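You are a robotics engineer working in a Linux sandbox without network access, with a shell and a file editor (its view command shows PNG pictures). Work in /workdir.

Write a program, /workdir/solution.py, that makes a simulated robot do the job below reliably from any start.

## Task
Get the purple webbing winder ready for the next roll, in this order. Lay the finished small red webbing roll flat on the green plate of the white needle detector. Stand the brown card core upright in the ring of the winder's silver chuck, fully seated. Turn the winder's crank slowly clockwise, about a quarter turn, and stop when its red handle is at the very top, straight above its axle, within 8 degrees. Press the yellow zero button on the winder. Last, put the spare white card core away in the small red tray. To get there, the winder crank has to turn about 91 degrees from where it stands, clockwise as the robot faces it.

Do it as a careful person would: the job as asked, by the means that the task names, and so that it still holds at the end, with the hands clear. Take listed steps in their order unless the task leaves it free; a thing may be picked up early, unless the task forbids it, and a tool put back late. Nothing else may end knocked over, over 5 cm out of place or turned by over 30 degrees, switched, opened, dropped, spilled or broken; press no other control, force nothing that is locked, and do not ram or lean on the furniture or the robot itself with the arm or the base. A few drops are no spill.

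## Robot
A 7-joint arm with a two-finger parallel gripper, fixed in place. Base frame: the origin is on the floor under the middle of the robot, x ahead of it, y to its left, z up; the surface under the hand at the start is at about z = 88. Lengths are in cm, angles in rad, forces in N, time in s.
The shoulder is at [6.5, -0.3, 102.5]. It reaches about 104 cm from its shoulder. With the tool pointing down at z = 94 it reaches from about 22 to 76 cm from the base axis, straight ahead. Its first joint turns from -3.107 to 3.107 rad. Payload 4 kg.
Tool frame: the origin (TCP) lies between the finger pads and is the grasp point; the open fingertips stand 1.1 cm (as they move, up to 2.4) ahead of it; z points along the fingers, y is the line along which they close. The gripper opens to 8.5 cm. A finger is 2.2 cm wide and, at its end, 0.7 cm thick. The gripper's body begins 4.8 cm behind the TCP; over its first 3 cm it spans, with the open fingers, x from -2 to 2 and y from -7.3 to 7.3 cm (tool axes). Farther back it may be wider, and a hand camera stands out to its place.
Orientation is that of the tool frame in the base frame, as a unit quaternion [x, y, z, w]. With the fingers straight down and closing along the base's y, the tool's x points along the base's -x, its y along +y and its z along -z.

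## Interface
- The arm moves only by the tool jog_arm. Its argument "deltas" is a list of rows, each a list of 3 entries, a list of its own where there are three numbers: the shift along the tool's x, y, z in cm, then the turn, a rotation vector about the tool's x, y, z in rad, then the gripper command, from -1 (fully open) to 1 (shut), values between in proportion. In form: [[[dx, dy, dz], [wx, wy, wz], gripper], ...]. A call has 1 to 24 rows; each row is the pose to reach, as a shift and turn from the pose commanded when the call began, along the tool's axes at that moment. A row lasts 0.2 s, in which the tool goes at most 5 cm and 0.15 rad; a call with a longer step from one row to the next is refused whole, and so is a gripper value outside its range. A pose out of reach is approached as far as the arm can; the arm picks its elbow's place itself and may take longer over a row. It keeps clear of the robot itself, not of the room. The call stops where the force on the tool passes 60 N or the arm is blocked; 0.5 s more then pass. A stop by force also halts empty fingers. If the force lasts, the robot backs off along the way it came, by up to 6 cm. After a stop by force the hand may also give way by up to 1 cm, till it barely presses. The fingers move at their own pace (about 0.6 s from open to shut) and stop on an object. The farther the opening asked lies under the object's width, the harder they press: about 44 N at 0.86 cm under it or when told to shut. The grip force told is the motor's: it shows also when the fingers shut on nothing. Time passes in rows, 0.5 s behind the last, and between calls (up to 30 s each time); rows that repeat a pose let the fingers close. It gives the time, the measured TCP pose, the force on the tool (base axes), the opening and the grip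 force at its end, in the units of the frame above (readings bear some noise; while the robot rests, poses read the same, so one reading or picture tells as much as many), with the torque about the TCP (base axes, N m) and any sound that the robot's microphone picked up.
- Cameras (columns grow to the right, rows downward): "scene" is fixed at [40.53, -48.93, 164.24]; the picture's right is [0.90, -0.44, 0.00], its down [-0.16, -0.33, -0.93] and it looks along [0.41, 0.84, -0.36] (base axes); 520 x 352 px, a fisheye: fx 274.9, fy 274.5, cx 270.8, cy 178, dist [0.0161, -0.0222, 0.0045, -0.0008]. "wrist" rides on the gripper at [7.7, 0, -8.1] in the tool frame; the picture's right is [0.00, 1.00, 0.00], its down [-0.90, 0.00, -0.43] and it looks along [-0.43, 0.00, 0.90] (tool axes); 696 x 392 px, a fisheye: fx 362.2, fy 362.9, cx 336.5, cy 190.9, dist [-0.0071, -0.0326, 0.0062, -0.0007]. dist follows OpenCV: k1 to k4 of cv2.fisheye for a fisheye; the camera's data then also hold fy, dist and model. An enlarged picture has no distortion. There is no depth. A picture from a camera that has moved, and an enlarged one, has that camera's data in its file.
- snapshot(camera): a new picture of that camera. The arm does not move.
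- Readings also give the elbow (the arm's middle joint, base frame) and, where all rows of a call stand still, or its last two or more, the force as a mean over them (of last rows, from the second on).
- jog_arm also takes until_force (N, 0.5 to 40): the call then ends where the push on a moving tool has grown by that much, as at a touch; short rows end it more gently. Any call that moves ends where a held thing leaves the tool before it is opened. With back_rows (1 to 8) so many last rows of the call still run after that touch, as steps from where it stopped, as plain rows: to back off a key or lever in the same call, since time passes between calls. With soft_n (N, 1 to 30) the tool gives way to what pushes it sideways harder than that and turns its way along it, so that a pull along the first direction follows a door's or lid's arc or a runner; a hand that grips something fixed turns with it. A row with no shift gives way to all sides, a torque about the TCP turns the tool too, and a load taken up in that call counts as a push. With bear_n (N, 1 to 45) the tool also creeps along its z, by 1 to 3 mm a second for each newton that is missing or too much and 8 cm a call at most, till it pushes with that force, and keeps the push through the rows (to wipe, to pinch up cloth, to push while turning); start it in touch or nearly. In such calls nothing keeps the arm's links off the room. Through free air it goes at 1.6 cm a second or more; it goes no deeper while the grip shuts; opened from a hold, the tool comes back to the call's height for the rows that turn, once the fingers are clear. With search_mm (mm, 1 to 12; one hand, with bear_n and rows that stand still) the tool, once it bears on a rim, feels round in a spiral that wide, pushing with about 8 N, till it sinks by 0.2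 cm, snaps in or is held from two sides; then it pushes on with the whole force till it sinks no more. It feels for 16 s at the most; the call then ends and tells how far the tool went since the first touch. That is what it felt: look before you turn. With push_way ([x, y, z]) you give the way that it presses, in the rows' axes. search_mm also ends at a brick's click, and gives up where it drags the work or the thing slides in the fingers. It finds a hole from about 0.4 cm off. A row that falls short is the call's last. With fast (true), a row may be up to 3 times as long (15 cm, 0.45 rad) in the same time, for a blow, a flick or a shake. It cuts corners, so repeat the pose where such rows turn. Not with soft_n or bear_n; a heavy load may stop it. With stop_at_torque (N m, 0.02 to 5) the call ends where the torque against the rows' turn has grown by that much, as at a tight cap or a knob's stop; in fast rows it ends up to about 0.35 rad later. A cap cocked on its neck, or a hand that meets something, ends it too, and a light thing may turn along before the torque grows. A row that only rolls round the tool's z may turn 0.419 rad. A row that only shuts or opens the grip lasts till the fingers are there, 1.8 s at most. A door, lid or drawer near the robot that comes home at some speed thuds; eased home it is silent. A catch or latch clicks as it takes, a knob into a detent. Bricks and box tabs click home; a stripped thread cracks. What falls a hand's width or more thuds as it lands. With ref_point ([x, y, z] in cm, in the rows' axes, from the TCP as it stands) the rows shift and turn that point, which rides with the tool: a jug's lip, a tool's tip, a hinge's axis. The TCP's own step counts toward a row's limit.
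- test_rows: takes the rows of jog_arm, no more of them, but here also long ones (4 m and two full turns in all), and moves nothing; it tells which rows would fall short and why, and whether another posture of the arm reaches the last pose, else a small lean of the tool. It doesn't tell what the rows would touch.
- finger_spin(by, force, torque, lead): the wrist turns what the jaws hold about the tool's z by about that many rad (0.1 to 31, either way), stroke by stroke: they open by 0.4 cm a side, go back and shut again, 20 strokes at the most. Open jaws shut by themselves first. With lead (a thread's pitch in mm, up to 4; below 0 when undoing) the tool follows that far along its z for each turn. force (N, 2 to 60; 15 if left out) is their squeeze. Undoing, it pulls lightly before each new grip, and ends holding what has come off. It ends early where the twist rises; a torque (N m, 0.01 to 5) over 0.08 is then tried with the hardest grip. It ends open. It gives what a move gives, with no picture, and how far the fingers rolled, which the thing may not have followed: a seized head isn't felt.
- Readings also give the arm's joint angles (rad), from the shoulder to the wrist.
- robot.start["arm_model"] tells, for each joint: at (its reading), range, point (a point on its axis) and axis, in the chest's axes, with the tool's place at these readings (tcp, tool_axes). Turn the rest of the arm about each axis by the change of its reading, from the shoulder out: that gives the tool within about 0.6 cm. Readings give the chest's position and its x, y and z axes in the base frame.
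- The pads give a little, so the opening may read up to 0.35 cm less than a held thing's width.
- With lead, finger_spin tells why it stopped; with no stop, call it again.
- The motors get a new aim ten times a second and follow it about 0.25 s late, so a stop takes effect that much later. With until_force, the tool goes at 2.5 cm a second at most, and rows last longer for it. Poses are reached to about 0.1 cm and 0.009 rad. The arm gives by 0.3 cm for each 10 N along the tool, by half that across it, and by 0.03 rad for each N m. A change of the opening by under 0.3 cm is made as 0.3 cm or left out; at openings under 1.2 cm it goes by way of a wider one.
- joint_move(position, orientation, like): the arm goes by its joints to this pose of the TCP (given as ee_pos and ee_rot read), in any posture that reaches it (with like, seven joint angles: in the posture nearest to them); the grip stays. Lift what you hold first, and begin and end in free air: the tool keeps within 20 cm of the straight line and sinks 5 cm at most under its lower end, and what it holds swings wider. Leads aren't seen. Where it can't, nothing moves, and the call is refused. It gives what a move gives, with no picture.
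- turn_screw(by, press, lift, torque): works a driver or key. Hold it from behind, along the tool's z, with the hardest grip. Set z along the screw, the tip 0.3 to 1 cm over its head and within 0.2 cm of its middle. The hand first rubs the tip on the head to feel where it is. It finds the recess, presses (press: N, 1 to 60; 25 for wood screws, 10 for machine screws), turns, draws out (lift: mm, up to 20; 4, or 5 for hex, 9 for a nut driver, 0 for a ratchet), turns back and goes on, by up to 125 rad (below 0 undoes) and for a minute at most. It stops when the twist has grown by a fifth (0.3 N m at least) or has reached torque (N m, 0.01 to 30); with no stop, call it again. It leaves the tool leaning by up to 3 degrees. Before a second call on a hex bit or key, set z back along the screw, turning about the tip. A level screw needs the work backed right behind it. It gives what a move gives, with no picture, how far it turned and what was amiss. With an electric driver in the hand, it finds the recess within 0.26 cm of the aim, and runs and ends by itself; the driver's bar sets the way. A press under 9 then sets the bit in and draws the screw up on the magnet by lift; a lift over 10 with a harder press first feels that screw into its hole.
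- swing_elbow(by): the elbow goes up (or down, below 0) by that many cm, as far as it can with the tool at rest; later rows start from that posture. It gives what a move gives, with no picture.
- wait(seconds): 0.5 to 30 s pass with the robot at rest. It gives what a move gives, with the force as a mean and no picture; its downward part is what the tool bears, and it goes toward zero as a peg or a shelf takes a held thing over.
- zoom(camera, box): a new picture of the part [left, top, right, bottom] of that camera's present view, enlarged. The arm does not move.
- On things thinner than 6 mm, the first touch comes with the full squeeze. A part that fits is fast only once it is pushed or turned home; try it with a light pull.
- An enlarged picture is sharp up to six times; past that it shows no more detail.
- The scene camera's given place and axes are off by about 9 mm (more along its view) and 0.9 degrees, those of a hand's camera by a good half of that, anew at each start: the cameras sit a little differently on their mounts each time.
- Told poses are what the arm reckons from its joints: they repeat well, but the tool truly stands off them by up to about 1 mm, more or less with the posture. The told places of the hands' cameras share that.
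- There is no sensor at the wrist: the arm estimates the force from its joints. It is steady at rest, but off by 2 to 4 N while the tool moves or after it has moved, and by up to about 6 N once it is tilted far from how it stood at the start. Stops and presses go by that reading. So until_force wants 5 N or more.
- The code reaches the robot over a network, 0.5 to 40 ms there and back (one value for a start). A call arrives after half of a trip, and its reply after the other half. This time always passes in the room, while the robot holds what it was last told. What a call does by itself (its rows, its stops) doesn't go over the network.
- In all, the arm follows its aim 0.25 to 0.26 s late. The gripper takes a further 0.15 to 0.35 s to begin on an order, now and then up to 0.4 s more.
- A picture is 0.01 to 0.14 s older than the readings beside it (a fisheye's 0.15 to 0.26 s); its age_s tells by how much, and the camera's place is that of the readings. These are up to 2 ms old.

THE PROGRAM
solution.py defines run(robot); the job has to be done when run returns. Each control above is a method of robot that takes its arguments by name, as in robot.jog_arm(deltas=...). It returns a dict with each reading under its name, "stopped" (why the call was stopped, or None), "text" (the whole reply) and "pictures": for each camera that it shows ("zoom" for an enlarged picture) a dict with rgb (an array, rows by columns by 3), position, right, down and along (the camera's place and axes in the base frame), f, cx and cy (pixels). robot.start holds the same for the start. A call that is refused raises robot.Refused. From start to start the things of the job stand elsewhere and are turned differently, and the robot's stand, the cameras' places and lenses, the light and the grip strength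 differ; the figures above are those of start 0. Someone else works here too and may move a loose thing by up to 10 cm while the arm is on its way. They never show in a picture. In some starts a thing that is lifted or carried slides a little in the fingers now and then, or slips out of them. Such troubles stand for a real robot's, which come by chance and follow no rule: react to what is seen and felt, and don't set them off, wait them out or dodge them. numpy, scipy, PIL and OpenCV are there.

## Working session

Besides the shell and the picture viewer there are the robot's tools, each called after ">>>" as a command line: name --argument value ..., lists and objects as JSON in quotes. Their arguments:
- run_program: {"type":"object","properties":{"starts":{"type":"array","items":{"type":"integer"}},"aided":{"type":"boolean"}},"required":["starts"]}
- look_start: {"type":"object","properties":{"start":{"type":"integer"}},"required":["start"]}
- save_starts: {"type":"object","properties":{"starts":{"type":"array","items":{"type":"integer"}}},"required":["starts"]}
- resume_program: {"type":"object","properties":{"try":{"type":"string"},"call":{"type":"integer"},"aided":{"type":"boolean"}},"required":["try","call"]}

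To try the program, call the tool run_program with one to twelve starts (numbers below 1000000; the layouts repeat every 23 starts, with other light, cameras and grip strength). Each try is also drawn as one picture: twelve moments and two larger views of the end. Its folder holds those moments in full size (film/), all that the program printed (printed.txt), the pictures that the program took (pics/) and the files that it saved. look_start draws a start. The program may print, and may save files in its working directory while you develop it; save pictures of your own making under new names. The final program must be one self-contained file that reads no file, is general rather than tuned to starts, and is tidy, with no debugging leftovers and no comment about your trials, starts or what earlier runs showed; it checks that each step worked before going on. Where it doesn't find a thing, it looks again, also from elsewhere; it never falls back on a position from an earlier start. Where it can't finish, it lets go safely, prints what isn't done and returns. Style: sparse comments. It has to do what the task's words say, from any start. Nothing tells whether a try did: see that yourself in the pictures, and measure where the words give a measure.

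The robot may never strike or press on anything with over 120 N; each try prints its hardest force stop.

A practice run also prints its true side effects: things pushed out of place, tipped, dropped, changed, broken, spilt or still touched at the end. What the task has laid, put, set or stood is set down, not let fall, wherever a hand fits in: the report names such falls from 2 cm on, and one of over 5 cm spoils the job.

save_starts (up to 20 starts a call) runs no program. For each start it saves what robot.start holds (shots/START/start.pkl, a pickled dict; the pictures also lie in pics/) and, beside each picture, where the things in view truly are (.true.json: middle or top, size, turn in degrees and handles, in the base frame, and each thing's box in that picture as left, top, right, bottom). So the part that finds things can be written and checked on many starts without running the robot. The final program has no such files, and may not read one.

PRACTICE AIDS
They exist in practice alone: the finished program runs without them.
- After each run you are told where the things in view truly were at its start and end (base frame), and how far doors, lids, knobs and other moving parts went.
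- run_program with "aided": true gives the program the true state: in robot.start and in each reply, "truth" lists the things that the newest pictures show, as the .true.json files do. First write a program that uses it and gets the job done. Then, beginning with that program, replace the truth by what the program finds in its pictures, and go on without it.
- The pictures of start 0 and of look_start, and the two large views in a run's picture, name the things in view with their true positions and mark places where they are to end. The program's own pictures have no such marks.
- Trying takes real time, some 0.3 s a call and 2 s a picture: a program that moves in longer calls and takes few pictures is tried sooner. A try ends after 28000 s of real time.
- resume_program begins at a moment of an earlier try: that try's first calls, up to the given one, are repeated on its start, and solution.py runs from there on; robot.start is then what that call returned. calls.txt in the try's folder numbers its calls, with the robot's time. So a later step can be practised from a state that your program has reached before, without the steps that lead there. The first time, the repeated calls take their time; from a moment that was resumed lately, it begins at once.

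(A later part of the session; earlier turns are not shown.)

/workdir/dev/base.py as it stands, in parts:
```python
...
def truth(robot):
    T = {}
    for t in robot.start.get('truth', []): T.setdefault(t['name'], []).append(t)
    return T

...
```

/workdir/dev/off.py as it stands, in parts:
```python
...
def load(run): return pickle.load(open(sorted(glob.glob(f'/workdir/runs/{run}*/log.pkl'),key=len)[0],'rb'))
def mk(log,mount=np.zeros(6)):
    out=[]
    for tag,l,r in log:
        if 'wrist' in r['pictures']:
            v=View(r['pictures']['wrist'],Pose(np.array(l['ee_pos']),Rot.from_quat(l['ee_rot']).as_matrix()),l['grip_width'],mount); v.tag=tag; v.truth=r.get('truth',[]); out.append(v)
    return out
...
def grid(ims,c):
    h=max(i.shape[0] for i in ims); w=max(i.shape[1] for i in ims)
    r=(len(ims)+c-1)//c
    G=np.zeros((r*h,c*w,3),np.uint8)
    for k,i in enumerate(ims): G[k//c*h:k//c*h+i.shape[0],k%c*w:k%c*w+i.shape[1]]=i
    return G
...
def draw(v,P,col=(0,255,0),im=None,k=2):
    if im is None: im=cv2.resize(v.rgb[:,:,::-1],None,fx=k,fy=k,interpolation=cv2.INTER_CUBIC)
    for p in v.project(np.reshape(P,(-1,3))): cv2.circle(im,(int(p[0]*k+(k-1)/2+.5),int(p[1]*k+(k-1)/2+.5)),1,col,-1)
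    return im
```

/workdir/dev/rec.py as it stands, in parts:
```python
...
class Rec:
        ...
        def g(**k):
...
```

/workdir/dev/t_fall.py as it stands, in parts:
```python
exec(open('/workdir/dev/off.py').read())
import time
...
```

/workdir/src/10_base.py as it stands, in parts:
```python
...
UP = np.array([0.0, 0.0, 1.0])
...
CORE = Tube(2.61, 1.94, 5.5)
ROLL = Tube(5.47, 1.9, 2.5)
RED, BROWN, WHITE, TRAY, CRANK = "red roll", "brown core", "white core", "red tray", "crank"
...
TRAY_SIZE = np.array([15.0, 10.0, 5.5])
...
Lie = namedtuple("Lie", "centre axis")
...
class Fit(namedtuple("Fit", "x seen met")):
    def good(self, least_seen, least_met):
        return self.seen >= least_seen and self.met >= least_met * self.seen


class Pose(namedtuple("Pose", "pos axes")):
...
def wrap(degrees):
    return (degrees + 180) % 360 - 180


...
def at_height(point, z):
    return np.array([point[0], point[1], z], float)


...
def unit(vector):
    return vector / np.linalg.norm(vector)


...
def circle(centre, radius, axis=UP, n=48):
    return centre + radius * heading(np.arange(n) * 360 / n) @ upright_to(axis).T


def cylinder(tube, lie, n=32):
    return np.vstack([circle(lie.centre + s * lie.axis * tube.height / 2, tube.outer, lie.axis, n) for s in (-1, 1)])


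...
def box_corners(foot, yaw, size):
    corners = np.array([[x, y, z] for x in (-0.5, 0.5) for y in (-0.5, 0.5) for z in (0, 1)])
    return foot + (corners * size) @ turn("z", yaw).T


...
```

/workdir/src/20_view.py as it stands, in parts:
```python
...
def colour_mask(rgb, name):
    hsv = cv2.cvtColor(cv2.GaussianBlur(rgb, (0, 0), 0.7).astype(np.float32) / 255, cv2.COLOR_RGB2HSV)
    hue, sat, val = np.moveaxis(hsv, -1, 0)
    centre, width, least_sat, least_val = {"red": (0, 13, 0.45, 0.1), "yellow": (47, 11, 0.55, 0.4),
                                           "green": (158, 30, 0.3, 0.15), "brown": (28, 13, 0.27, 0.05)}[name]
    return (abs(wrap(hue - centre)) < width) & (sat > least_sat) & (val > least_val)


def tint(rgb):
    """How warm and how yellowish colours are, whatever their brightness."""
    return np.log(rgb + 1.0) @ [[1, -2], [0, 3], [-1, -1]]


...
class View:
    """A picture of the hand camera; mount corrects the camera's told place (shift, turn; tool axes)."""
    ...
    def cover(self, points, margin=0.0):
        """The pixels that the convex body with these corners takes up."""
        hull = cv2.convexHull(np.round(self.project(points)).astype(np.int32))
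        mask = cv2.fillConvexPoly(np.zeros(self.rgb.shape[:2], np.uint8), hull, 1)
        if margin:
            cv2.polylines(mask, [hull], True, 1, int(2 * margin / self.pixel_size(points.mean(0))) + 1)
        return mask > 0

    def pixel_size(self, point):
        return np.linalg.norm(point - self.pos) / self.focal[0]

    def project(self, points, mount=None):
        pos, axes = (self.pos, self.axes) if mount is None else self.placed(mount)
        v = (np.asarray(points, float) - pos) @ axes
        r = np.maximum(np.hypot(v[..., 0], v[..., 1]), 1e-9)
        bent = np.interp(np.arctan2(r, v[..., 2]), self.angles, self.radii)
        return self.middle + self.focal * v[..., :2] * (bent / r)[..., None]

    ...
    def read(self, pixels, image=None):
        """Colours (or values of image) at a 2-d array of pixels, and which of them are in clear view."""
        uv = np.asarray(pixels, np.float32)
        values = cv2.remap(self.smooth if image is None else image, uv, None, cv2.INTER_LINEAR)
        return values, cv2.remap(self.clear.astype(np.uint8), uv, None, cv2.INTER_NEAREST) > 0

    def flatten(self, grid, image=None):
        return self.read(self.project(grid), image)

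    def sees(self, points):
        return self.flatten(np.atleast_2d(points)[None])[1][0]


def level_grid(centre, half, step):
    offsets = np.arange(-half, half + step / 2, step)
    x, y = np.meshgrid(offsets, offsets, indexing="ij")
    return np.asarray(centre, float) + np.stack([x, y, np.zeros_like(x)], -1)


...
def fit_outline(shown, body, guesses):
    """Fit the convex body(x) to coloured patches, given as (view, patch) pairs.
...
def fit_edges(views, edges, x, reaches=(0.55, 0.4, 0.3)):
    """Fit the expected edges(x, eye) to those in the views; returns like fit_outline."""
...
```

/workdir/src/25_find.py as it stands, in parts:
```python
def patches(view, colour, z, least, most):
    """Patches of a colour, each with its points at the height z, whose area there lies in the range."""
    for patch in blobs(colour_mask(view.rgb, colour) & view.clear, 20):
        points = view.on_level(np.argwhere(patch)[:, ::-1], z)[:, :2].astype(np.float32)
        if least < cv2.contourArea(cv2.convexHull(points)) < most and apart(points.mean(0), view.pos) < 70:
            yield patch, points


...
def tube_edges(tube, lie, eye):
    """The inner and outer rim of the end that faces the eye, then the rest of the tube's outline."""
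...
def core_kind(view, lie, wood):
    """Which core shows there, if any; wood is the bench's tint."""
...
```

```bash
cd /workdir; ls shots | wc -l; cat > /tmp/a.py <<'E'
exec(open('/workdir/dev/off.py').read())
ims=[]
for run,idx in (('019_start100',(0,2,7)),('019_start111',(0,4,12))):
    V=mk(load(run))
    c=np.array([t for t in V[0].truth if 'roll' in t['name']][0]['centre'])
    for i in idx:
        v=V[i]; z=101.85
        p=v.project(c).astype(int); k=4
        m=colour_mask(v.rgb,'red')
        im=cv2.resize(v.rgb[:,:,::-1],None,fx=k,fy=k,interpolation=cv2.INTER_CUBIC)
        M=cv2.resize(m.astype(np.uint8),None,fx=k,fy=k,interpolation=cv2.INTER_NEAREST)
        cv2.drawContours(im,cv2.findContours(M,cv2.RETR_LIST,cv2.CHAIN_APPROX_NONE)[0],-1,(255,255,0),1)
        fits=[fit_outline([(v, p)], lambda x:cylinder(ROLL, Lie(at_height(x, z), UP)), [pts.mean(0)]) for p,pts in patches(v,'red',z,45,220)]
        for f in fits: draw(v,cylinder(ROLL, Lie(at_height(f.x, z), UP)),im=im,k=k)
        im=cv2.copyMakeBorder(im,400,400,400,400,0)
        ims.append(im[p[1]*k+400-330:p[1]*k+400+330,p[0]*k+400-330:p[0]*k+400+330])
G=grid(ims,3); cv2.imwrite('v/g.png',cv2.resize(G,None,fx=.8,fy=.8,interpolation=cv2.INTER_AREA))
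E
OMP_NUM_THREADS=1 python /tmp/a.py
```

```text
23
```

View /workdir/v/g.png

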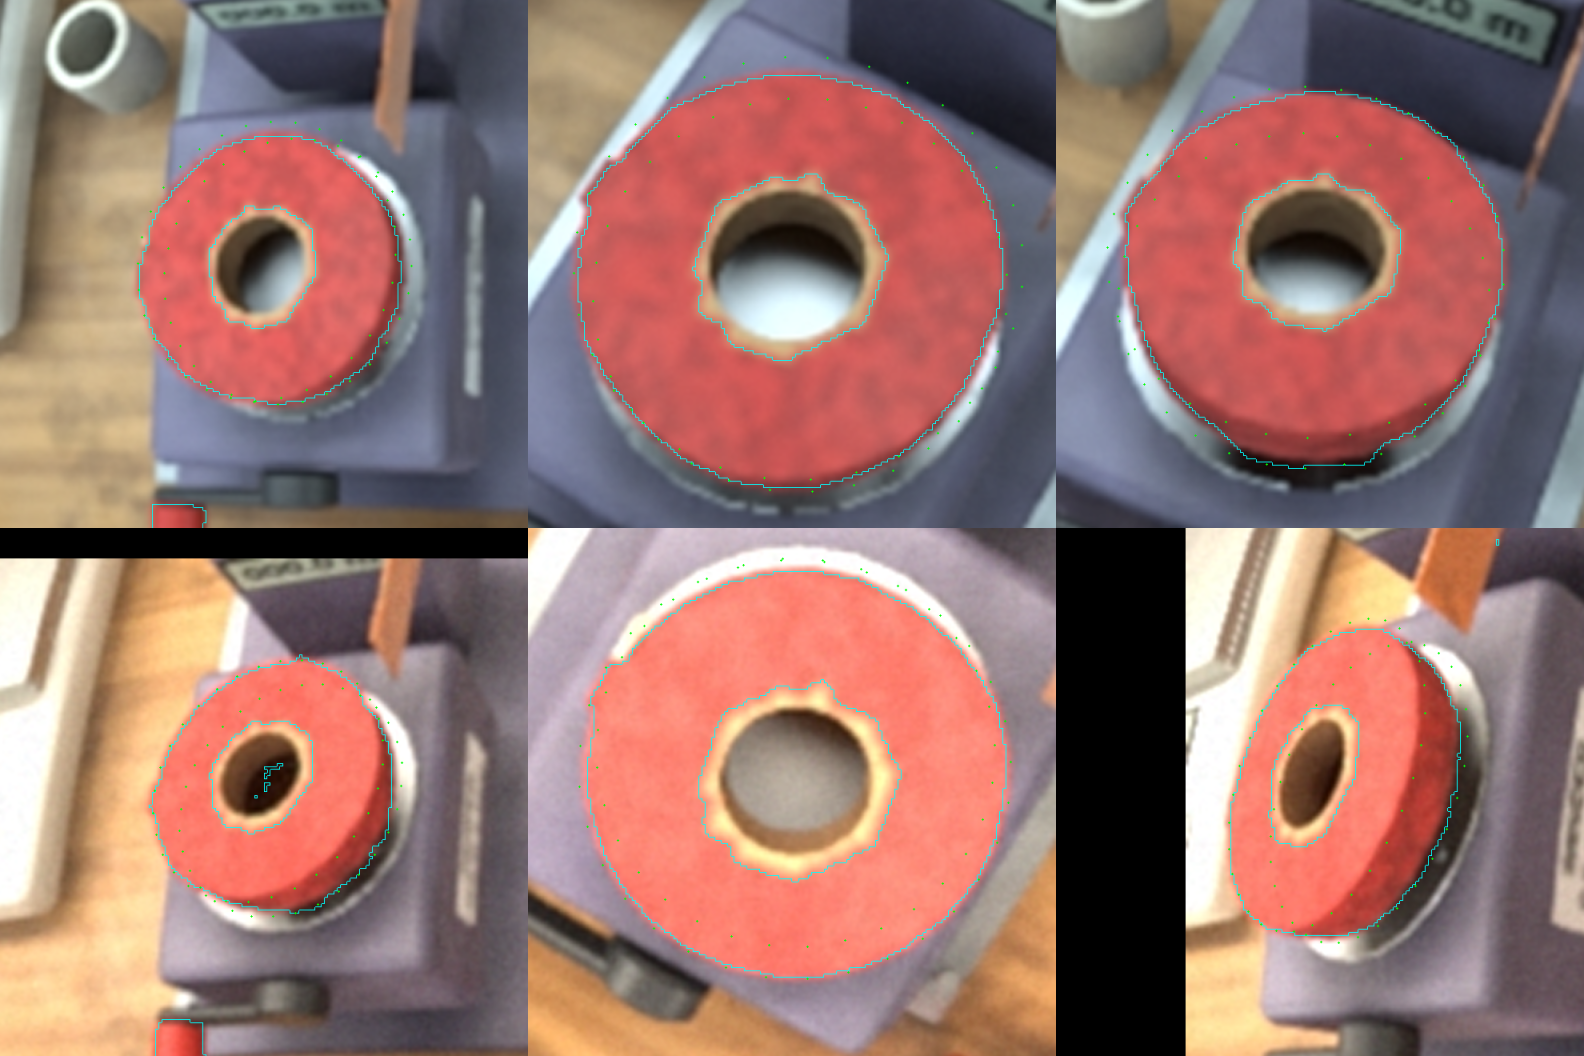

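>>> save_starts --starts '[100,111,1002,1003,1004,1005,1006,1007,1008,1009,1010,1011,1012,1013,1014,1015,1016,1017,1018,1019]'

```text
shots/100: start.pkl, pics/000_scene.true.json, pics/000_wrist.true.json
shots/111: start.pkl, pics/000_scene.true.json, pics/000_wrist.true.json
shots/1002: start.pkl, pics/000_scene.true.json, pics/000_wrist.true.json
shots/1003: start.pkl, pics/000_scene.true.json, pics/000_wrist.true.json
shots/1004: start.pkl, pics/000_scene.true.json, pics/000_wrist.true.json
shots/1005: start.pkl, pics/000_scene.true.json, pics/000_wrist.true.json
shots/1006: start.pkl, pics/000_scene.true.json, pics/000_wrist.true.json
shots/1007: start.pkl, pics/000_scene.true.json, pics/000_wrist.true.json
shots/1008: start.pkl, pics/000_scene.true.json, pics/000_wrist.true.json
shots/1009: start.pkl, pics/000_scene.true.json, pics/000_wrist.true.json
shots/1010: start.pkl, pics/000_scene.true.json, pics/000_wrist.true.json
shots/1011: start.pkl, pics/000_scene.true.json, pics/000_wrist.true.json
shots/1012: start.pkl, pics/000_scene.true.json, pics/000_wrist.true.json
shots/1013: start.pkl, pics/000_scene.true.json, pics/000_wrist.true.json
shots/1014: start.pkl, pics/000_scene.true.json, pics/000_wrist.true.json
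shots/1015: start.pkl, pics/000_scene.true.json, pics/000_wrist.true.json
shots/1016: start.pkl, pics/000_scene.true.json, pics/000_wrist.true.json
shots/1017: start.pkl, pics/000_scene.true.json, pics/000_wrist.true.json
shots/1018: start.pkl, pics/000_scene.true.json, pics/000_wrist.true.json
shots/1019: start.pkl, pics/000_scene.true.json, pics/000_wrist.true.json
```

>>> save_starts --starts '[1020,1021,1022,1023,1024,1025,1026,1027,1028,1029,1030,1031,1032,1033,1034,1035,1036,1037,1038,1039]'

```text
shots/1020: start.pkl, pics/000_scene.true.json, pics/000_wrist.true.json
shots/1021: start.pkl, pics/000_scene.true.json, pics/000_wrist.true.json
shots/1022: start.pkl, pics/000_scene.true.json, pics/000_wrist.true.json
shots/1023: start.pkl, pics/000_scene.true.json, pics/000_wrist.true.json
shots/1024: start.pkl, pics/000_scene.true.json, pics/000_wrist.true.json
shots/1025: start.pkl, pics/000_scene.true.json, pics/000_wrist.true.json
shots/1026: start.pkl, pics/000_scene.true.json, pics/000_wrist.true.json
shots/1027: start.pkl, pics/000_scene.true.json, pics/000_wrist.true.json
shots/1028: start.pkl, pics/000_scene.true.json, pics/000_wrist.true.json
shots/1029: start.pkl, pics/000_scene.true.json, pics/000_wrist.true.json
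shots/1030: start.pkl, pics/000_scene.true.json, pics/000_wrist.true.json
shots/1031: start.pkl, pics/000_scene.true.json, pics/000_wrist.true.json
shots/1032: start.pkl, pics/000_scene.true.json, pics/000_wrist.true.json
shots/1033: start.pkl, pics/000_scene.true.json, pics/000_wrist.true.json
shots/1034: start.pkl, pics/000_scene.true.json, pics/000_wrist.true.json
shots/1035: start.pkl, pics/000_scene.true.json, pics/000_wrist.true.json
shots/1036: start.pkl, pics/000_scene.true.json, pics/000_wrist.true.json
shots/1037: start.pkl, pics/000_scene.true.json, pics/000_wrist.true.json
shots/1038: start.pkl, pics/000_scene.true.json, pics/000_wrist.true.json
shots/1039: start.pkl, pics/000_scene.true.json, pics/000_wrist.true.json
```

>>> save_starts --starts '[1040,1041,1042,1043,1044,1045,1046,1047,1048,1049,1050,1051,1052,1053,1054,1055,1056,1057,1058,1059]'

```text
shots/1040: start.pkl, pics/000_scene.true.json, pics/000_wrist.true.json
shots/1041: start.pkl, pics/000_scene.true.json, pics/000_wrist.true.json
shots/1042: start.pkl, pics/000_scene.true.json, pics/000_wrist.true.json
shots/1043: start.pkl, pics/000_scene.true.json, pics/000_wrist.true.json
shots/1044: start.pkl, pics/000_scene.true.json, pics/000_wrist.true.json
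shots/1045: start.pkl, pics/000_scene.true.json, pics/000_wrist.true.json
shots/1046: start.pkl, pics/000_scene.true.json, pics/000_wrist.true.json
shots/1047: start.pkl, pics/000_scene.true.json, pics/000_wrist.true.json
shots/1048: start.pkl, pics/000_scene.true.json, pics/000_wrist.true.json
shots/1049: start.pkl, pics/000_scene.true.json, pics/000_wrist.true.json
shots/1050: start.pkl, pics/000_scene.true.json, pics/000_wrist.true.json
shots/1051: start.pkl, pics/000_scene.true.json, pics/000_wrist.true.json
shots/1052: start.pkl, pics/000_scene.true.json, pics/000_wrist.true.json
shots/1053: start.pkl, pics/000_scene.true.json, pics/000_wrist.true.json
shots/1054: start.pkl, pics/000_scene.true.json, pics/000_wrist.true.json
shots/1055: start.pkl, pics/000_scene.true.json, pics/000_wrist.true.json
shots/1056: start.pkl, pics/000_scene.true.json, pics/000_wrist.true.json
shots/1057: start.pkl, pics/000_scene.true.json, pics/000_wrist.true.json
shots/1058: start.pkl, pics/000_scene.true.json, pics/000_wrist.true.json
shots/1059: start.pkl, pics/000_scene.true.json, pics/000_wrist.true.json
```

>>> save_starts --starts '[1060,1061,1062,1063,1064,1065,1066,1067,1068,1069,1070,1071,1072,1073,1074,1075,1076,1077,1078,1079]'

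```text
shots/1060: start.pkl, pics/000_scene.true.json, pics/000_wrist.true.json
shots/1061: start.pkl, pics/000_scene.true.json, pics/000_wrist.true.json
shots/1062: start.pkl, pics/000_scene.true.json, pics/000_wrist.true.json
shots/1063: start.pkl, pics/000_scene.true.json, pics/000_wrist.true.json
shots/1064: start.pkl, pics/000_scene.true.json, pics/000_wrist.true.json
shots/1065: start.pkl, pics/000_scene.true.json, pics/000_wrist.true.json
shots/1066: start.pkl, pics/000_scene.true.json, pics/000_wrist.true.json
shots/1067: start.pkl, pics/000_scene.true.json, pics/000_wrist.true.json
shots/1068: start.pkl, pics/000_scene.true.json, pics/000_wrist.true.json
shots/1069: start.pkl, pics/000_scene.true.json, pics/000_wrist.true.json
shots/1070: start.pkl, pics/000_scene.true.json, pics/000_wrist.true.json
shots/1071: start.pkl, pics/000_scene.true.json, pics/000_wrist.true.json
shots/1072: start.pkl, pics/000_scene.true.json, pics/000_wrist.true.json
shots/1073: start.pkl, pics/000_scene.true.json, pics/000_wrist.true.json
shots/1074: start.pkl, pics/000_scene.true.json, pics/000_wrist.true.json
shots/1075: start.pkl, pics/000_scene.true.json, pics/000_wrist.true.json
shots/1076: start.pkl, pics/000_scene.true.json, pics/000_wrist.true.json
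shots/1077: start.pkl, pics/000_scene.true.json, pics/000_wrist.true.json
shots/1078: start.pkl, pics/000_scene.true.json, pics/000_wrist.true.json
shots/1079: start.pkl, pics/000_scene.true.json, pics/000_wrist.true.json
```

>>> save_starts --starts '[1080,1081,1082,1083,1084,1085,1086,1087,1088,1089,1090,1091,1092,1093,1094,1095,1096,1097,1098,1099]'

```text
shots/1080: start.pkl, pics/000_scene.true.json, pics/000_wrist.true.json
shots/1081: start.pkl, pics/000_scene.true.json, pics/000_wrist.true.json
shots/1082: start.pkl, pics/000_scene.true.json, pics/000_wrist.true.json
shots/1083: start.pkl, pics/000_scene.true.json, pics/000_wrist.true.json
shots/1084: start.pkl, pics/000_scene.true.json, pics/000_wrist.true.json
shots/1085: start.pkl, pics/000_scene.true.json, pics/000_wrist.true.json
shots/1086: start.pkl, pics/000_scene.true.json, pics/000_wrist.true.json
shots/1087: start.pkl, pics/000_scene.true.json, pics/000_wrist.true.json
shots/1088: start.pkl, pics/000_scene.true.json, pics/000_wrist.true.json
shots/1089: start.pkl, pics/000_scene.true.json, pics/000_wrist.true.json
shots/1090: start.pkl, pics/000_scene.true.json, pics/000_wrist.true.json
shots/1091: start.pkl, pics/000_scene.true.json, pics/000_wrist.true.json
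shots/1092: start.pkl, pics/000_scene.true.json, pics/000_wrist.true.json
shots/1093: start.pkl, pics/000_scene.true.json, pics/000_wrist.true.json
shots/1094: start.pkl, pics/000_scene.true.json, pics/000_wrist.true.json
shots/1095: start.pkl, pics/000_scene.true.json, pics/000_wrist.true.json
shots/1096: start.pkl, pics/000_scene.true.json, pics/000_wrist.true.json
shots/1097: start.pkl, pics/000_scene.true.json, pics/000_wrist.true.json
shots/1098: start.pkl, pics/000_scene.true.json, pics/000_wrist.true.json
shots/1099: start.pkl, pics/000_scene.true.json, pics/000_wrist.true.json
```

>>> save_starts --starts '[1100,1101,1102,1103,1104,1105,1106,1107,1108,1109,1110,1111,1112,1113,1114,1115,1116,1117,1118,1119]'

```text
shots/1100: start.pkl, pics/000_scene.true.json, pics/000_wrist.true.json
shots/1101: start.pkl, pics/000_scene.true.json, pics/000_wrist.true.json
shots/1102: start.pkl, pics/000_scene.true.json, pics/000_wrist.true.json
shots/1103: start.pkl, pics/000_scene.true.json, pics/000_wrist.true.json
shots/1104: start.pkl, pics/000_scene.true.json, pics/000_wrist.true.json
shots/1105: start.pkl, pics/000_scene.true.json, pics/000_wrist.true.json
shots/1106: start.pkl, pics/000_scene.true.json, pics/000_wrist.true.json
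shots/1107: start.pkl, pics/000_scene.true.json, pics/000_wrist.true.json
shots/1108: start.pkl, pics/000_scene.true.json, pics/000_wrist.true.json
shots/1109: start.pkl, pics/000_scene.true.json, pics/000_wrist.true.json
shots/1110: start.pkl, pics/000_scene.true.json, pics/000_wrist.true.json
shots/1111: start.pkl, pics/000_scene.true.json, pics/000_wrist.true.json
shots/1112: start.pkl, pics/000_scene.true.json, pics/000_wrist.true.json
shots/1113: start.pkl, pics/000_scene.true.json, pics/000_wrist.true.json
shots/1114: start.pkl, pics/000_scene.true.json, pics/000_wrist.true.json
shots/1115: start.pkl, pics/000_scene.true.json, pics/000_wrist.true.json
shots/1116: start.pkl, pics/000_scene.true.json, pics/000_wrist.true.json
shots/1117: start.pkl, pics/000_scene.true.json, pics/000_wrist.true.json
shots/1118: start.pkl, pics/000_scene.true.json, pics/000_wrist.true.json
shots/1119: start.pkl, pics/000_scene.true.json, pics/000_wrist.true.json
```

>>> save_starts --starts '[1120,1121,1122,1123,1124,1125,1126,1127,1128,1129,1130,1131,1132,1133,1134,1135,1136,1137,1138,1139]'

```text
shots/1120: start.pkl, pics/000_scene.true.json, pics/000_wrist.true.json
shots/1121: start.pkl, pics/000_scene.true.json, pics/000_wrist.true.json
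shots/1122: start.pkl, pics/000_scene.true.json, pics/000_wrist.true.json
shots/1123: start.pkl, pics/000_scene.true.json, pics/000_wrist.true.json
shots/1124: start.pkl, pics/000_scene.true.json, pics/000_wrist.true.json
shots/1125: start.pkl, pics/000_scene.true.json, pics/000_wrist.true.json
shots/1126: start.pkl, pics/000_scene.true.json, pics/000_wrist.true.json
shots/1127: start.pkl, pics/000_scene.true.json, pics/000_wrist.true.json
shots/1128: start.pkl, pics/000_scene.true.json, pics/000_wrist.true.json
shots/1129: start.pkl, pics/000_scene.true.json, pics/000_wrist.true.json
shots/1130: start.pkl, pics/000_scene.true.json, pics/000_wrist.true.json
shots/1131: start.pkl, pics/000_scene.true.json, pics/000_wrist.true.json
shots/1132: start.pkl, pics/000_scene.true.json, pics/000_wrist.true.json
shots/1133: start.pkl, pics/000_scene.true.json, pics/000_wrist.true.json
shots/1134: start.pkl, pics/000_scene.true.json, pics/000_wrist.true.json
shots/1135: start.pkl, pics/000_scene.true.json, pics/000_wrist.true.json
shots/1136: start.pkl, pics/000_scene.true.json, pics/000_wrist.true.json
shots/1137: start.pkl, pics/000_scene.true.json, pics/000_wrist.true.json
shots/1138: start.pkl, pics/000_scene.true.json, pics/000_wrist.true.json
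shots/1139: start.pkl, pics/000_scene.true.json, pics/000_wrist.true.json
```

>>> save_starts --starts '[1140,1141,1142,1143,1144,1145,1146,1147,1148,1149,1150,1151,1152,1153,1154,1155,1156,1157,1158,1159]'

```text
shots/1140: start.pkl, pics/000_scene.true.json, pics/000_wrist.true.json
shots/1141: start.pkl, pics/000_scene.true.json, pics/000_wrist.true.json
shots/1142: start.pkl, pics/000_scene.true.json, pics/000_wrist.true.json
shots/1143: start.pkl, pics/000_scene.true.json, pics/000_wrist.true.json
shots/1144: start.pkl, pics/000_scene.true.json, pics/000_wrist.true.json
shots/1145: start.pkl, pics/000_scene.true.json, pics/000_wrist.true.json
shots/1146: start.pkl, pics/000_scene.true.json, pics/000_wrist.true.json
shots/1147: start.pkl, pics/000_scene.true.json, pics/000_wrist.true.json
shots/1148: start.pkl, pics/000_scene.true.json, pics/000_wrist.true.json
shots/1149: start.pkl, pics/000_scene.true.json, pics/000_wrist.true.json
shots/1150: start.pkl, pics/000_scene.true.json, pics/000_wrist.true.json
shots/1151: start.pkl, pics/000_scene.true.json, pics/000_wrist.true.json
shots/1152: start.pkl, pics/000_scene.true.json, pics/000_wrist.true.json
shots/1153: start.pkl, pics/000_scene.true.json, pics/000_wrist.true.json
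shots/1154: start.pkl, pics/000_scene.true.json, pics/000_wrist.true.json
shots/1155: start.pkl, pics/000_scene.true.json, pics/000_wrist.true.json
shots/1156: start.pkl, pics/000_scene.true.json, pics/000_wrist.true.json
shots/1157: start.pkl, pics/000_scene.true.json, pics/000_wrist.true.json
shots/1158: start.pkl, pics/000_scene.true.json, pics/000_wrist.true.json
shots/1159: start.pkl, pics/000_scene.true.json, pics/000_wrist.true.json
```

```bash
cd /workdir; ls shots | wc -l; python - <<'E'
import json
for t in json.load(open('shots/1002/pics/000_wrist.true.json')): print(t)
E
```

```text
183
time_s
things
```

```bash
cd /workdir; python - <<'E'
import json,cv2,glob,numpy as np
for t in json.load(open('shots/1002/pics/000_wrist.true.json'))['things']: print(str(t)[:200])
fs=sorted(glob.glob('shots/*/pics/000_wrist.png'),key=lambda f:int(f.split('/')[1]))
ims=[(cv2.imread(f),f.split('/')[1]) for f in fs]
ims.sort(key=lambda a:a[0].mean())
sel=ims[:14]+ims[14:-14:11][:14]+ims[-14:]
T=[]
for im,n in sel:
    im=cv2.resize(im,(266,150),interpolation=cv2.INTER_AREA); cv2.putText(im,n,(3,15),0,.5,(0,255,0),1); T.append(im)
cv2.imwrite('v/g.png',np.vstack([np.hstack(T[i:i+6]) for i in range(0,42,6)]))
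E
```

```text
{'name': 'small webbing roll', 'centre': [50.8, 27.0, 101.8], 'size': [10.9, 10.9, 2.5], 'yaw': 179.0, 'tilt': 0, 'foot_top_z': [100.6, 103.1], 'box': [468, 180, 558, 268]}
{'name': 'needle detector plate', 'top': [66.8, -18.0, 94.3], 'size': [38.0, 26.0], 'yaw': -90.0}
{'name': 'card core', 'centre': [25.6, 40.1, 90.7], 'size': [5.2, 5.2, 5.5], 'yaw': -148.0, 'tilt': 0, 'foot_top_z': [88.0, 93.5], 'box': [548, 0, 605, 53]}
{'name': 'winder chuck', 'top': [50.8, 27.0, 99.4], 'size': [6.0, 6.0], 'yaw': -1.0}
{'name': 'winder crank', 'centre': [39.1, 31.0, 97.4], 'handles': [[37.2, 33.0, 97.4]], 'moves': 'turns', 'axis': [1.0, 0.0, 0.0], 'pivot': [42.7, 27.0, 97.5], 'now': 88.9, 'shut_open': [0.0, 360.0], 
{'name': 'webbing winder zero button', 'centre': [65.8, 27.0, 104.5], 'handles': [[65.8, 27.0, 104.9]], 'moves': 'slides', 'axis': [0.0, 0.0, -1.0], 'now': -0.0, 'shut_open': [0.0, 0.4]}
{'name': 'card core', 'centre': [35.9, 38.4, 90.7], 'size': [5.2, 5.2, 5.5], 'yaw': 160.0, 'tilt': 0, 'foot_top_z': [88.0, 93.5], 'box': [538, 71, 588, 118]}
{'name': 'red tray', 'centre': [27.0, 6.6, 90.7], 'size': [15.0, 10.0, 5.5], 'yaw': -106.0, 'tilt': 0, 'foot_top_z': [88.0, 93.5], 'box': [271, -44, 425, 68]}
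{'name': 'winder chuck', 'centre': [50.8, 27.0, 99.5], 'moves': 'turns', 'axis': [0.0, 0.0, 1.0], 'pivot': [50.8, 27.0, 99.2], 'now': 88.9, 'shut_open': [0.0, 360.0], 'box': [461, 171, 543, 248]}
```

View /workdir/v/g.png

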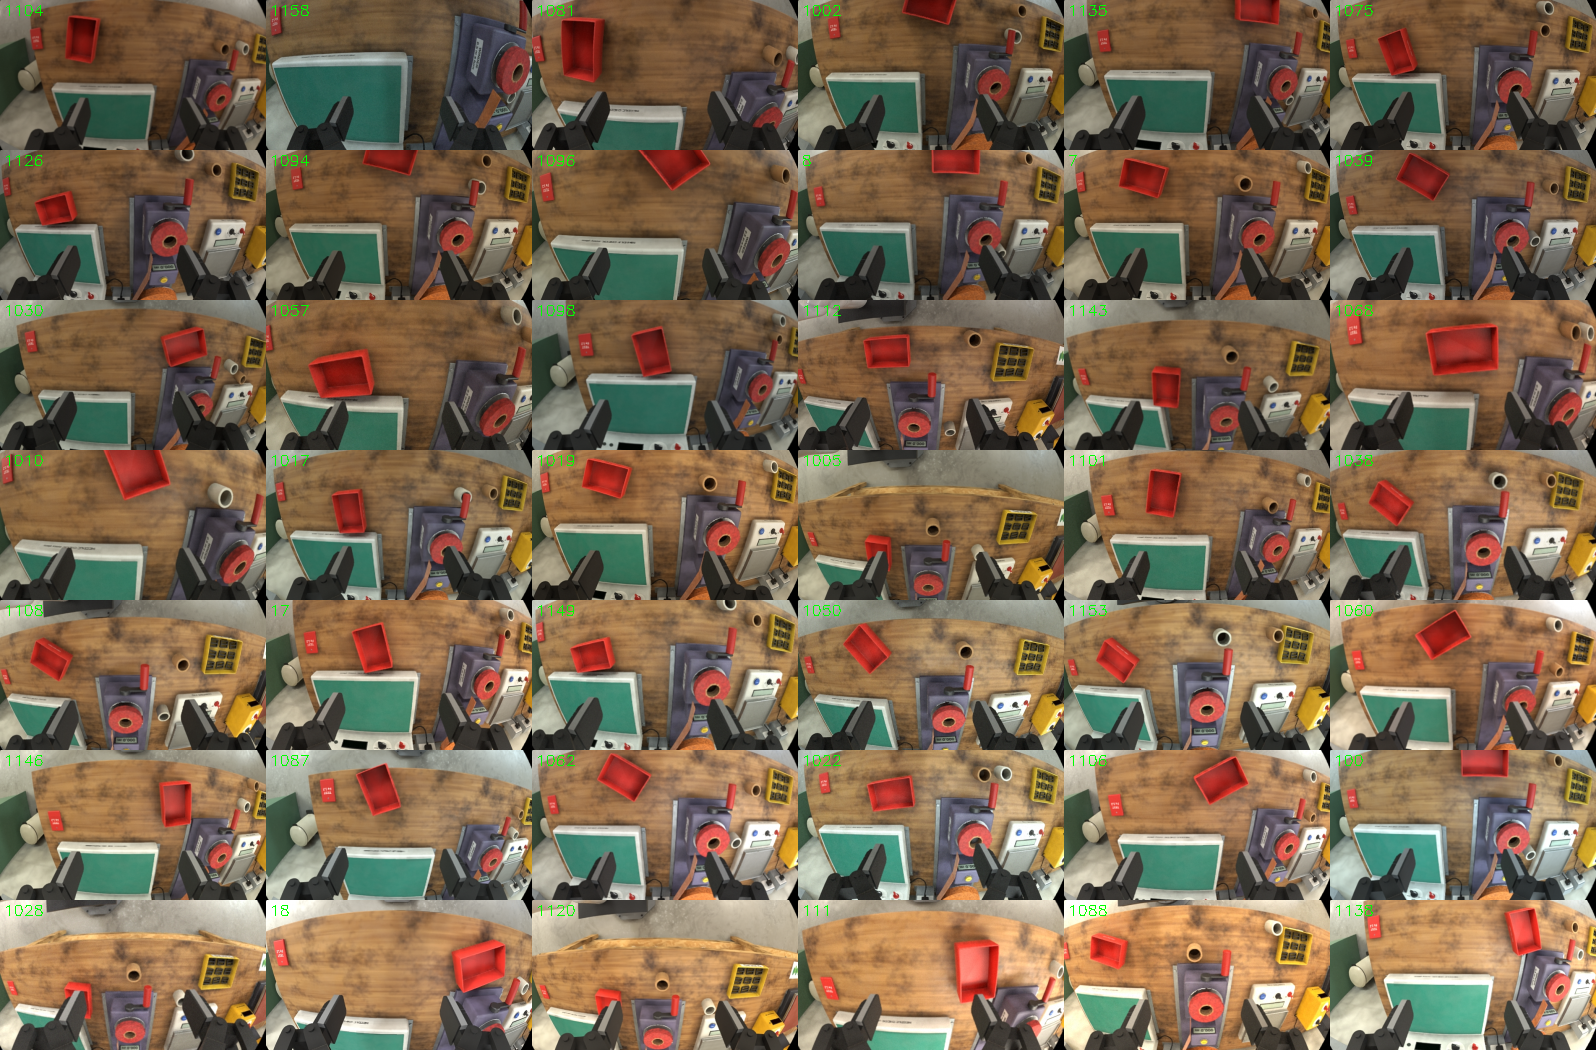

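```bash
cd /workdir; cat > dev/t_col.py <<'E'
exec(open('/workdir/dev/off.py').read())
import json
def hsv(c): return cv2.cvtColor(np.float32(c).reshape(1,-1,3)/255,cv2.COLOR_RGB2HSV)[0]
def shots():
    for d in sorted(glob.glob('/workdir/shots/*'),key=lambda f:int(f.split('/')[-1])):
        s=pickle.load(open(d+'/start.pkl','rb'))
        v=View(s['pictures']['wrist'],Pose(np.array(s['ee_pos']),Rot.from_quat(s['ee_rot']).as_matrix()),s['grip_width'],np.zeros(6))
        v.truth=json.load(open(d+'/pics/000_wrist.true.json'))['things']+json.load(open(d+'/pics/000_scene.true.json'))['things']
        yield d.split('/')[-1],v
def sample(v,P):
    rgb,seen=v.flatten(P[None]); return np.median(rgb[seen],0) if seen.mean()>.5 else None
if __name__=='__main__':
    R={}
    for n,v in shots():
        T={t['name']:t for t in v.truth[::-1]}
        c=np.array(T['small webbing roll']['centre']); row={}
        row['roll']=sample(v,circle(c+1.25*UP,3.9))
        row['plate']=sample(v,circle(at_height(c+[16,-45,0],94.3),8))
        row['wood']=sample(v,np.vstack([circle(at_height(c+[-15,-25,0],88),r) for r in (5,9,13)]))
        row['purple']=sample(v,circle(at_height(c+[0,0,0],99),7.2))
        b=at_height(c+[15,0,0],104.9)
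        if v.sees(circle(b,1.8)).all():
            px=v.smooth[v.cover(circle(b,2.2))]; y=np.minimum(px[:,0],px[:,1])-px[:,2]; row['button']=np.median(px[np.argsort(-y)[:25]],0)
        R[n]=row
    for k in ('roll','plate','wood','purple','button'):
        ns=[n for n in R if R[n].get(k) is not None]; H=hsv([R[n][k] for n in ns]); H[:,0]=wrap(H[:,0]) if k=='roll' else H[:,0]
        print(k,len(ns))
        for j,q in enumerate('hsv'): o=np.argsort(H[:,j]); print('  ',q,np.percentile(H[:,j],[0,2,10,50,90,98,100]),[ns[i] for i in o[:3]],[ns[i] for i in o[-3:]])
    pickle.dump(R,open('/tmp/col.pkl','wb'))
E
OMP_NUM_THREADS=1 python dev/t_col.py
```

```text
roll 128
   h [ 0.34  1.09  2.12  3.9   5.34  7.32 10.42] ['22', '1034', '1028'] ['1018', '1011', '1043']
   s [0.56 0.59 0.61 0.65 0.68 0.69 0.7 ] ['1138', '22', '1022'] ['1009', '5', '1071']
   v [0.53 0.54 0.6  0.73 0.86 0.97 1.  ] ['1002', '1077', '1158'] ['1071', '1088', '1138']
plate 41
   h [150.34 150.59 154.82 159.43 163.35 164.56 165.24] ['5', '1136', '1035'] ['1098', '1087', '1044']
   s [0.47 0.48 0.49 0.52 0.54 0.55 0.55] ['5', '1035', '1122'] ['1029', '1044', '1032']
   v [0.32 0.35 0.39 0.46 0.54 0.6  0.68] ['1104', '1135', '1004'] ['1106', '1095', '1138']
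wood 181
   h [ 8.1  10.85 17.25 25.76 30.14 31.21 34.25] ['1024', '1119', '1073'] ['1032', '1133', '100']
   s [0.41 0.46 0.48 0.56 0.64 0.69 0.74] ['100', '1087', '1145'] ['1073', '1024', '1119']
   v [0.4  0.44 0.47 0.56 0.64 0.72 0.87] ['1002', '1152', '1077'] ['1088', '1138', '111']
purple 152
   h [  0.67   3.53   9.98 336.28 355.14 357.82 359.35] ['1093', '1131', '1101'] ['1119', '1059', '1120']
   s [0.05 0.08 0.13 0.2  0.3  0.35 0.38] ['1022', '1117', '1025'] ['1140', '1043', '9']
   v [0.27 0.28 0.32 0.4  0.5  0.55 0.63] ['1002', '1126', '1075'] ['9', '1006', '1138']
button 19
   h [42.18 42.46 43.01 46.1  51.08 56.78 57.36] ['1003', '4', '1092'] ['1155', '1153', '1088']
   s [0.6  0.6  0.64 0.73 0.76 0.76 0.76] ['1155', '1153', '1038'] ['1049', '4', '1140']
   v [0.8  0.8  0.81 0.96 1.   1.   1.  ] ['1126', '22', '1084'] ['1071', '1153', '1088']
```

```bash
cd /workdir; cat > /tmp/a.py <<'E'
exec(open('/workdir/dev/off.py').read())
def hsv(c): return cv2.cvtColor(np.float32(c).reshape(1,-1,3)/255,cv2.COLOR_RGB2HSV)[0]
seen=set(); out=[]; tiles=[]
for d in sorted(glob.glob('/workdir/runs/0*/log.pkl'))[::-1]:
    run=d.split('/')[-2]; n=run.split('start')[1]
    if n in seen: continue
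    V=mk(load(run))
    b=[t for v in V for t in v.truth if 'zero' in t['name']]
    if not b: continue
    seen.add(n); b=at_height(b[0]['centre'],104.9); rows=[]
    for v in V:
        if v.sees(circle(b,2.0)).all():
            px=v.smooth[v.cover(circle(b,2.2))]; y=np.minimum(px[:,0],px[:,1])-px[:,2]
            k=int(0.6*np.pi*1.14**2/v.pixel_size(b)**2*abs(unit(v.pos-b)[2]))
            rows.append((hsv(np.median(px[np.argsort(-y)[:k]],0))[0],v))
    if not rows: continue
    H=np.array([r[0] for r in rows]); v=rows[H[:,1].argmin()][1]
    out.append((H[:,1].min(),n,len(H),H.min(0),H.max(0)))
    p=v.project(b).astype(int); im=cv2.copyMakeBorder(v.rgb[:,:,::-1],40,40,40,40,0)[p[1]:p[1]+80,p[0]:p[0]+80]
    im=cv2.resize(im,None,fx=2,fy=2,interpolation=cv2.INTER_CUBIC); cv2.putText(im,n,(3,15),0,.5,(0,255,0),1); tiles.append((H[:,1].min(),im))
out.sort(key=lambda r:r[0]); tiles.sort(key=lambda r:r[0])
for r in out[:12]+out[-3:]: print(*r[1:])
cv2.imwrite('v/g.png',grid([t[1] for t in tiles[:40]],10))
E
OMP_NUM_THREADS=1 python /tmp/a.py
```

```text
52 11 [45.64  0.14  0.7 ] [50.43  0.76  0.96]
111 8 [54.82  0.17  0.99] [59.52  0.45  1.  ]
100 12 [55.91  0.42  0.81] [62.37  0.61  0.99]
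56 10 [46.69  0.49  0.76] [59.72  0.62  1.  ]
49 8 [49.91  0.49  0.92] [56.87  0.62  1.  ]
3 4 [49.97  0.53  0.95] [58.01  0.65  1.  ]
53 13 [41.56  0.54  0.73] [43.7   0.77  0.91]
54 4 [55.06  0.55  1.  ] [58.39  0.62  1.  ]
55 8 [50.41  0.58  1.  ] [57.33  0.67  1.  ]
64 3 [50.77  0.61  0.98] [54.05  0.62  1.  ]
50 9 [45.91  0.61  0.76] [47.58  0.7   0.95]
29 2 [51.2   0.62  0.99] [55.44  0.66  1.  ]
5 4 [41.79  0.78  0.86] [42.72  0.8   0.99]
106 1 [44.47  0.78  0.85] [44.47  0.78  0.85]
61 3 [42.24  0.79  0.9 ] [42.58  0.79  0.97]
```

View /workdir/v/g.png

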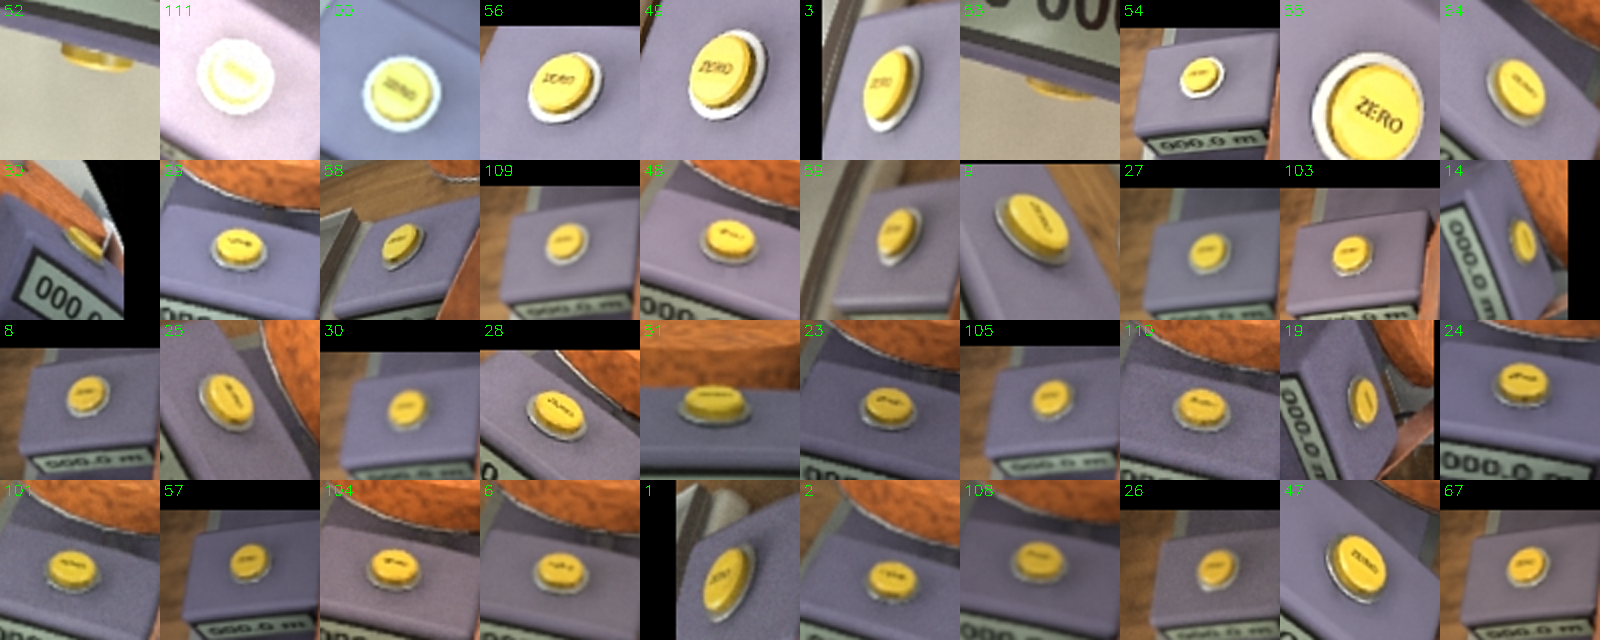

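```bash
cd /workdir; cat > dev/t_col2.py <<'E'
__name__='x'; exec(open('/workdir/dev/t_col.py').read())
rows=[]; W=[]
for n,v in shots():
    br=colour_mask(v.rgb,'brown')&v.clear
    wood=np.median(tint(v.smooth[br]),0)
    T={t['name']:t for t in v.truth[::-1]}; c=np.array(T['small webbing roll']['centre'])
    g=level_grid(at_height(c+[-12,-35,0],88),14,.4); g=g[:,:]; rgb,seen=v.flatten(g)
    tray=np.array(T['red tray']['centre']); seen&=~(v.flatten(g,v.cover(box_corners(at_height(tray,88),T['red tray']['yaw'],TRAY_SIZE),2).astype(np.uint8))[0]>0)
    seen&=(g[...,0]<c[0]-2)
    if seen.sum()>300:
        H=hsv(rgb[seen]); m=lambda k: (v.flatten(g,colour_mask(v.rgb,k).astype(np.uint8))[0]>0)[seen].mean()
        W.append((n,*np.percentile(H[:,0],[2,50,98]),*np.percentile(H[:,1],[2,50]),m('red'),m('brown'),((tint(rgb[seen])-wood)[:,1]<.15).mean(),*wood))
    for cen in {tuple(t['centre']) for t in v.truth if t['name']=='card core'}:
        lie=Lie(at_height(cen,90.75),UP)
        if not v.sees(circle(lie.centre+2.75*UP,3.2)).all(): continue
        f=max((fit_edges([v], lambda x, eye: tube_edges(CORE, Lie(at_height(x, 90.75), UP), eye)[:2], s[:2]) for s in (lie.centre,*circle(lie.centre,.7,n=6))),key=lambda f:f.met)
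        if not f.good(.45,.66): rows.append((n,'nofit',f.met,0,0,0,0,0)); continue
        lie=Lie(at_height(f.x,90.75),UP); hole,face=tube_edges(CORE,lie,v.pos)[:2]
        rgb,seen=v.flatten(np.stack([(hole.points+face.points)/2,hole.points-.4*hole.outward]))
        card,inside=rgb[:,seen.all(0)]+1; col=np.median(card,0)
        rows.append((n,core_kind(v,lie,wood),f.met/f.seen,np.median(abs(np.log(card/col)).max(1)),np.median(np.log(card/inside)),(tint(col)-wood)[0],tint(col)[0],col.max()))
A=np.array([w[1:] for w in W])
for j,q in enumerate('h2 h50 h98 s2 s50 red brown plain warm yell'.split()): o=np.argsort(A[:,j]); print(q,np.percentile(A[:,j],[0,2,10,50,90,98,100]),[W[i][0] for i in o[:3]],[W[i][0] for i in o[-3:]])
for k in (BROWN,WHITE):
    r=[x for x in rows if x[1]==k]; A=np.array([x[2:] for x in r]); print(k,len(r))
    for j,q in enumerate('met unif contrast warmer abs max'.split()): o=np.argsort(A[:,j]); print('  ',q,np.percentile(A[:,j],[0,2,10,50,90,98,100]),[r[i][0] for i in o[:3]],[r[i][0] for i in o[-3:]])
for x in rows:
    if x[1] is None: print(x[0],np.array(x[2:]))
print('nofit',[(x[0],round(float(x[2]),2)) for x in rows if x[1]=='nofit'])
E
OMP_NUM_THREADS=1 python dev/t_col2.py
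```

```text
h2 [22.42 23.77 24.92 26.76 28.69 29.73 31.85] ['1034', '16', '1003'] ['1032', '1007', '100']
h50 [25.47 26.66 27.54 29.37 31.11 32.35 34.74] ['1034', '1150', '1003'] ['1022', '1007', '100']
h98 [27.28 28.31 29.38 31.38 33.37 35.28 37.21] ['1150', '1034', '1003'] ['1007', '1022', '100']
s2 [0.36 0.38 0.41 0.49 0.55 0.57 0.6 ] ['1065', '100', '1029'] ['1009', '1128', '1071']
s50 [0.43 0.46 0.49 0.54 0.59 0.61 0.63] ['100', '1025', '1087'] ['1009', '1128', '1071']
red [0. 0. 0. 0. 0. 0. 0.] ['0', '1', '2'] ['1157', '1158', '1159']
brown [1. 1. 1. 1. 1. 1. 1.] ['0', '1', '2'] ['1157', '1158', '1159']
plain [1. 1. 1. 1. 1. 1. 1.] ['0', '1', '2'] ['1157', '1158', '1159']
warm [0.52 0.59 0.64 0.73 0.82 0.86 0.89] ['100', '1025', '22'] ['1009', '5', '1071']
yell [-0.34 -0.29 -0.25 -0.18 -0.12 -0.09 -0.04] ['1150', '1034', '1003'] ['1007', '1022', '100']
brown core 142
   met [0.67 0.75 0.84 0.97 1.   1.   1.  ] ['1012', '1031', '1141'] ['1086', '1075', '1153']
   unif [0.02 0.02 0.02 0.04 0.09 0.15 0.18] ['1025', '1093', '1034'] ['1032', '20', '1009']
   contrast [0.59 0.67 0.89 1.26 1.64 1.78 1.93] ['1053', '1122', '19'] ['1019', '15', '1080']
   warmer [-0.25 -0.19 -0.16 -0.12 -0.09 -0.07 -0.01] ['1066', '1096', '1072'] ['1091', '3', '1061']
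   abs [0.4  0.48 0.53 0.61 0.71 0.74 0.77] ['100', '1025', '22'] ['1150', '1071', '1061']
   max [113.44 130.18 147.26 175.66 204.66 229.73 250.71] ['1104', '1081', '1044'] ['1155', '1138', '1088']
white core 110
   met [0.74 0.76 0.85 0.97 1.   1.   1.  ] ['6', '1002', '1152'] ['1104', '1090', '1147']
   unif [0.01 0.02 0.02 0.05 0.1  0.22 0.28] ['1056', '1010', '1102'] ['1016', '1132', '5']
   contrast [0.56 0.58 0.66 0.95 1.39 1.58 1.77] ['1016', '1119', '1087'] ['1080', '1056', '1103']
   warmer [-0.72 -0.62 -0.59 -0.55 -0.51 -0.45 -0.35] ['1088', '1138', '1071'] ['1132', '1155', '1016']
   abs [0.04 0.05 0.1  0.18 0.26 0.34 0.42] ['1025', '1022', '1138'] ['1016', '5', '1155']
   max [134.14 149.36 169.58 204.75 235.04 250.47 255.08] ['1135', '1158', '1098'] ['1138', '1071', '1088']
6 [  0.74   0.4    0.09   0.58   1.39 112.92]
9 [  0.78   0.49   0.06  -0.05   0.7  128.01]
9 [  0.67   0.2    0.18  -0.12   0.63 137.35]
16 [  0.95   0.08   0.5   -0.59   0.2  181.98]
1004 [  0.85   0.4    0.18  -0.3    0.52 157.59]
1011 [  0.71   0.35   0.03   0.05   0.82 119.23]
1018 [  0.75   0.36   0.09   0.59   1.3  118.62]
1018 [  0.81   0.42   0.03  -0.32   0.39 146.22]
1023 [  0.69   0.25   0.06   0.06   0.79 136.17]
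1030 [  0.74   0.29   0.07  -0.27   0.49 103.51]
1042 [  0.78   0.15   0.39  -0.49   0.21 199.97]
1065 [  0.84   0.13   0.47  -0.43   0.21 195.24]
1086 [  0.85   0.33   0.96  -0.39   0.35 149.91]
1101 [  0.71   0.1    0.03  -0.01   0.76 144.12]
1109 [  0.77   0.31   0.55  -0.35   0.36 171.82]
1110 [  0.73   0.31   0.07  -0.45   0.28 147.95]
1131 [  0.77   0.37   0.02  -0.13   0.6  194.78]
1135 [  0.76   0.29   0.15   0.04   0.79 110.12]
1136 [  0.94   0.05   0.31  -0.56   0.27 209.04]
1141 [  0.76   0.16   0.5   -0.48   0.22 167.62]
1145 [  0.82   0.12   0.45  -0.54   0.05 163.1 ]
1151 [  0.85   0.08   0.45  -0.45   0.23 159.41]
1151 [  0.81   0.07   0.45   0.01   0.69 139.87]
nofit [('13', 0.58), ('1039', 0.56), ('1039', 0.62), ('1040', 0.56), ('1043', 0.65), ('1048', 0.56), ('1079', 0.62), ('1096', 0.62), ('1130', 0.47), ('1139', 0.56), ('1139', 0.4)]
```

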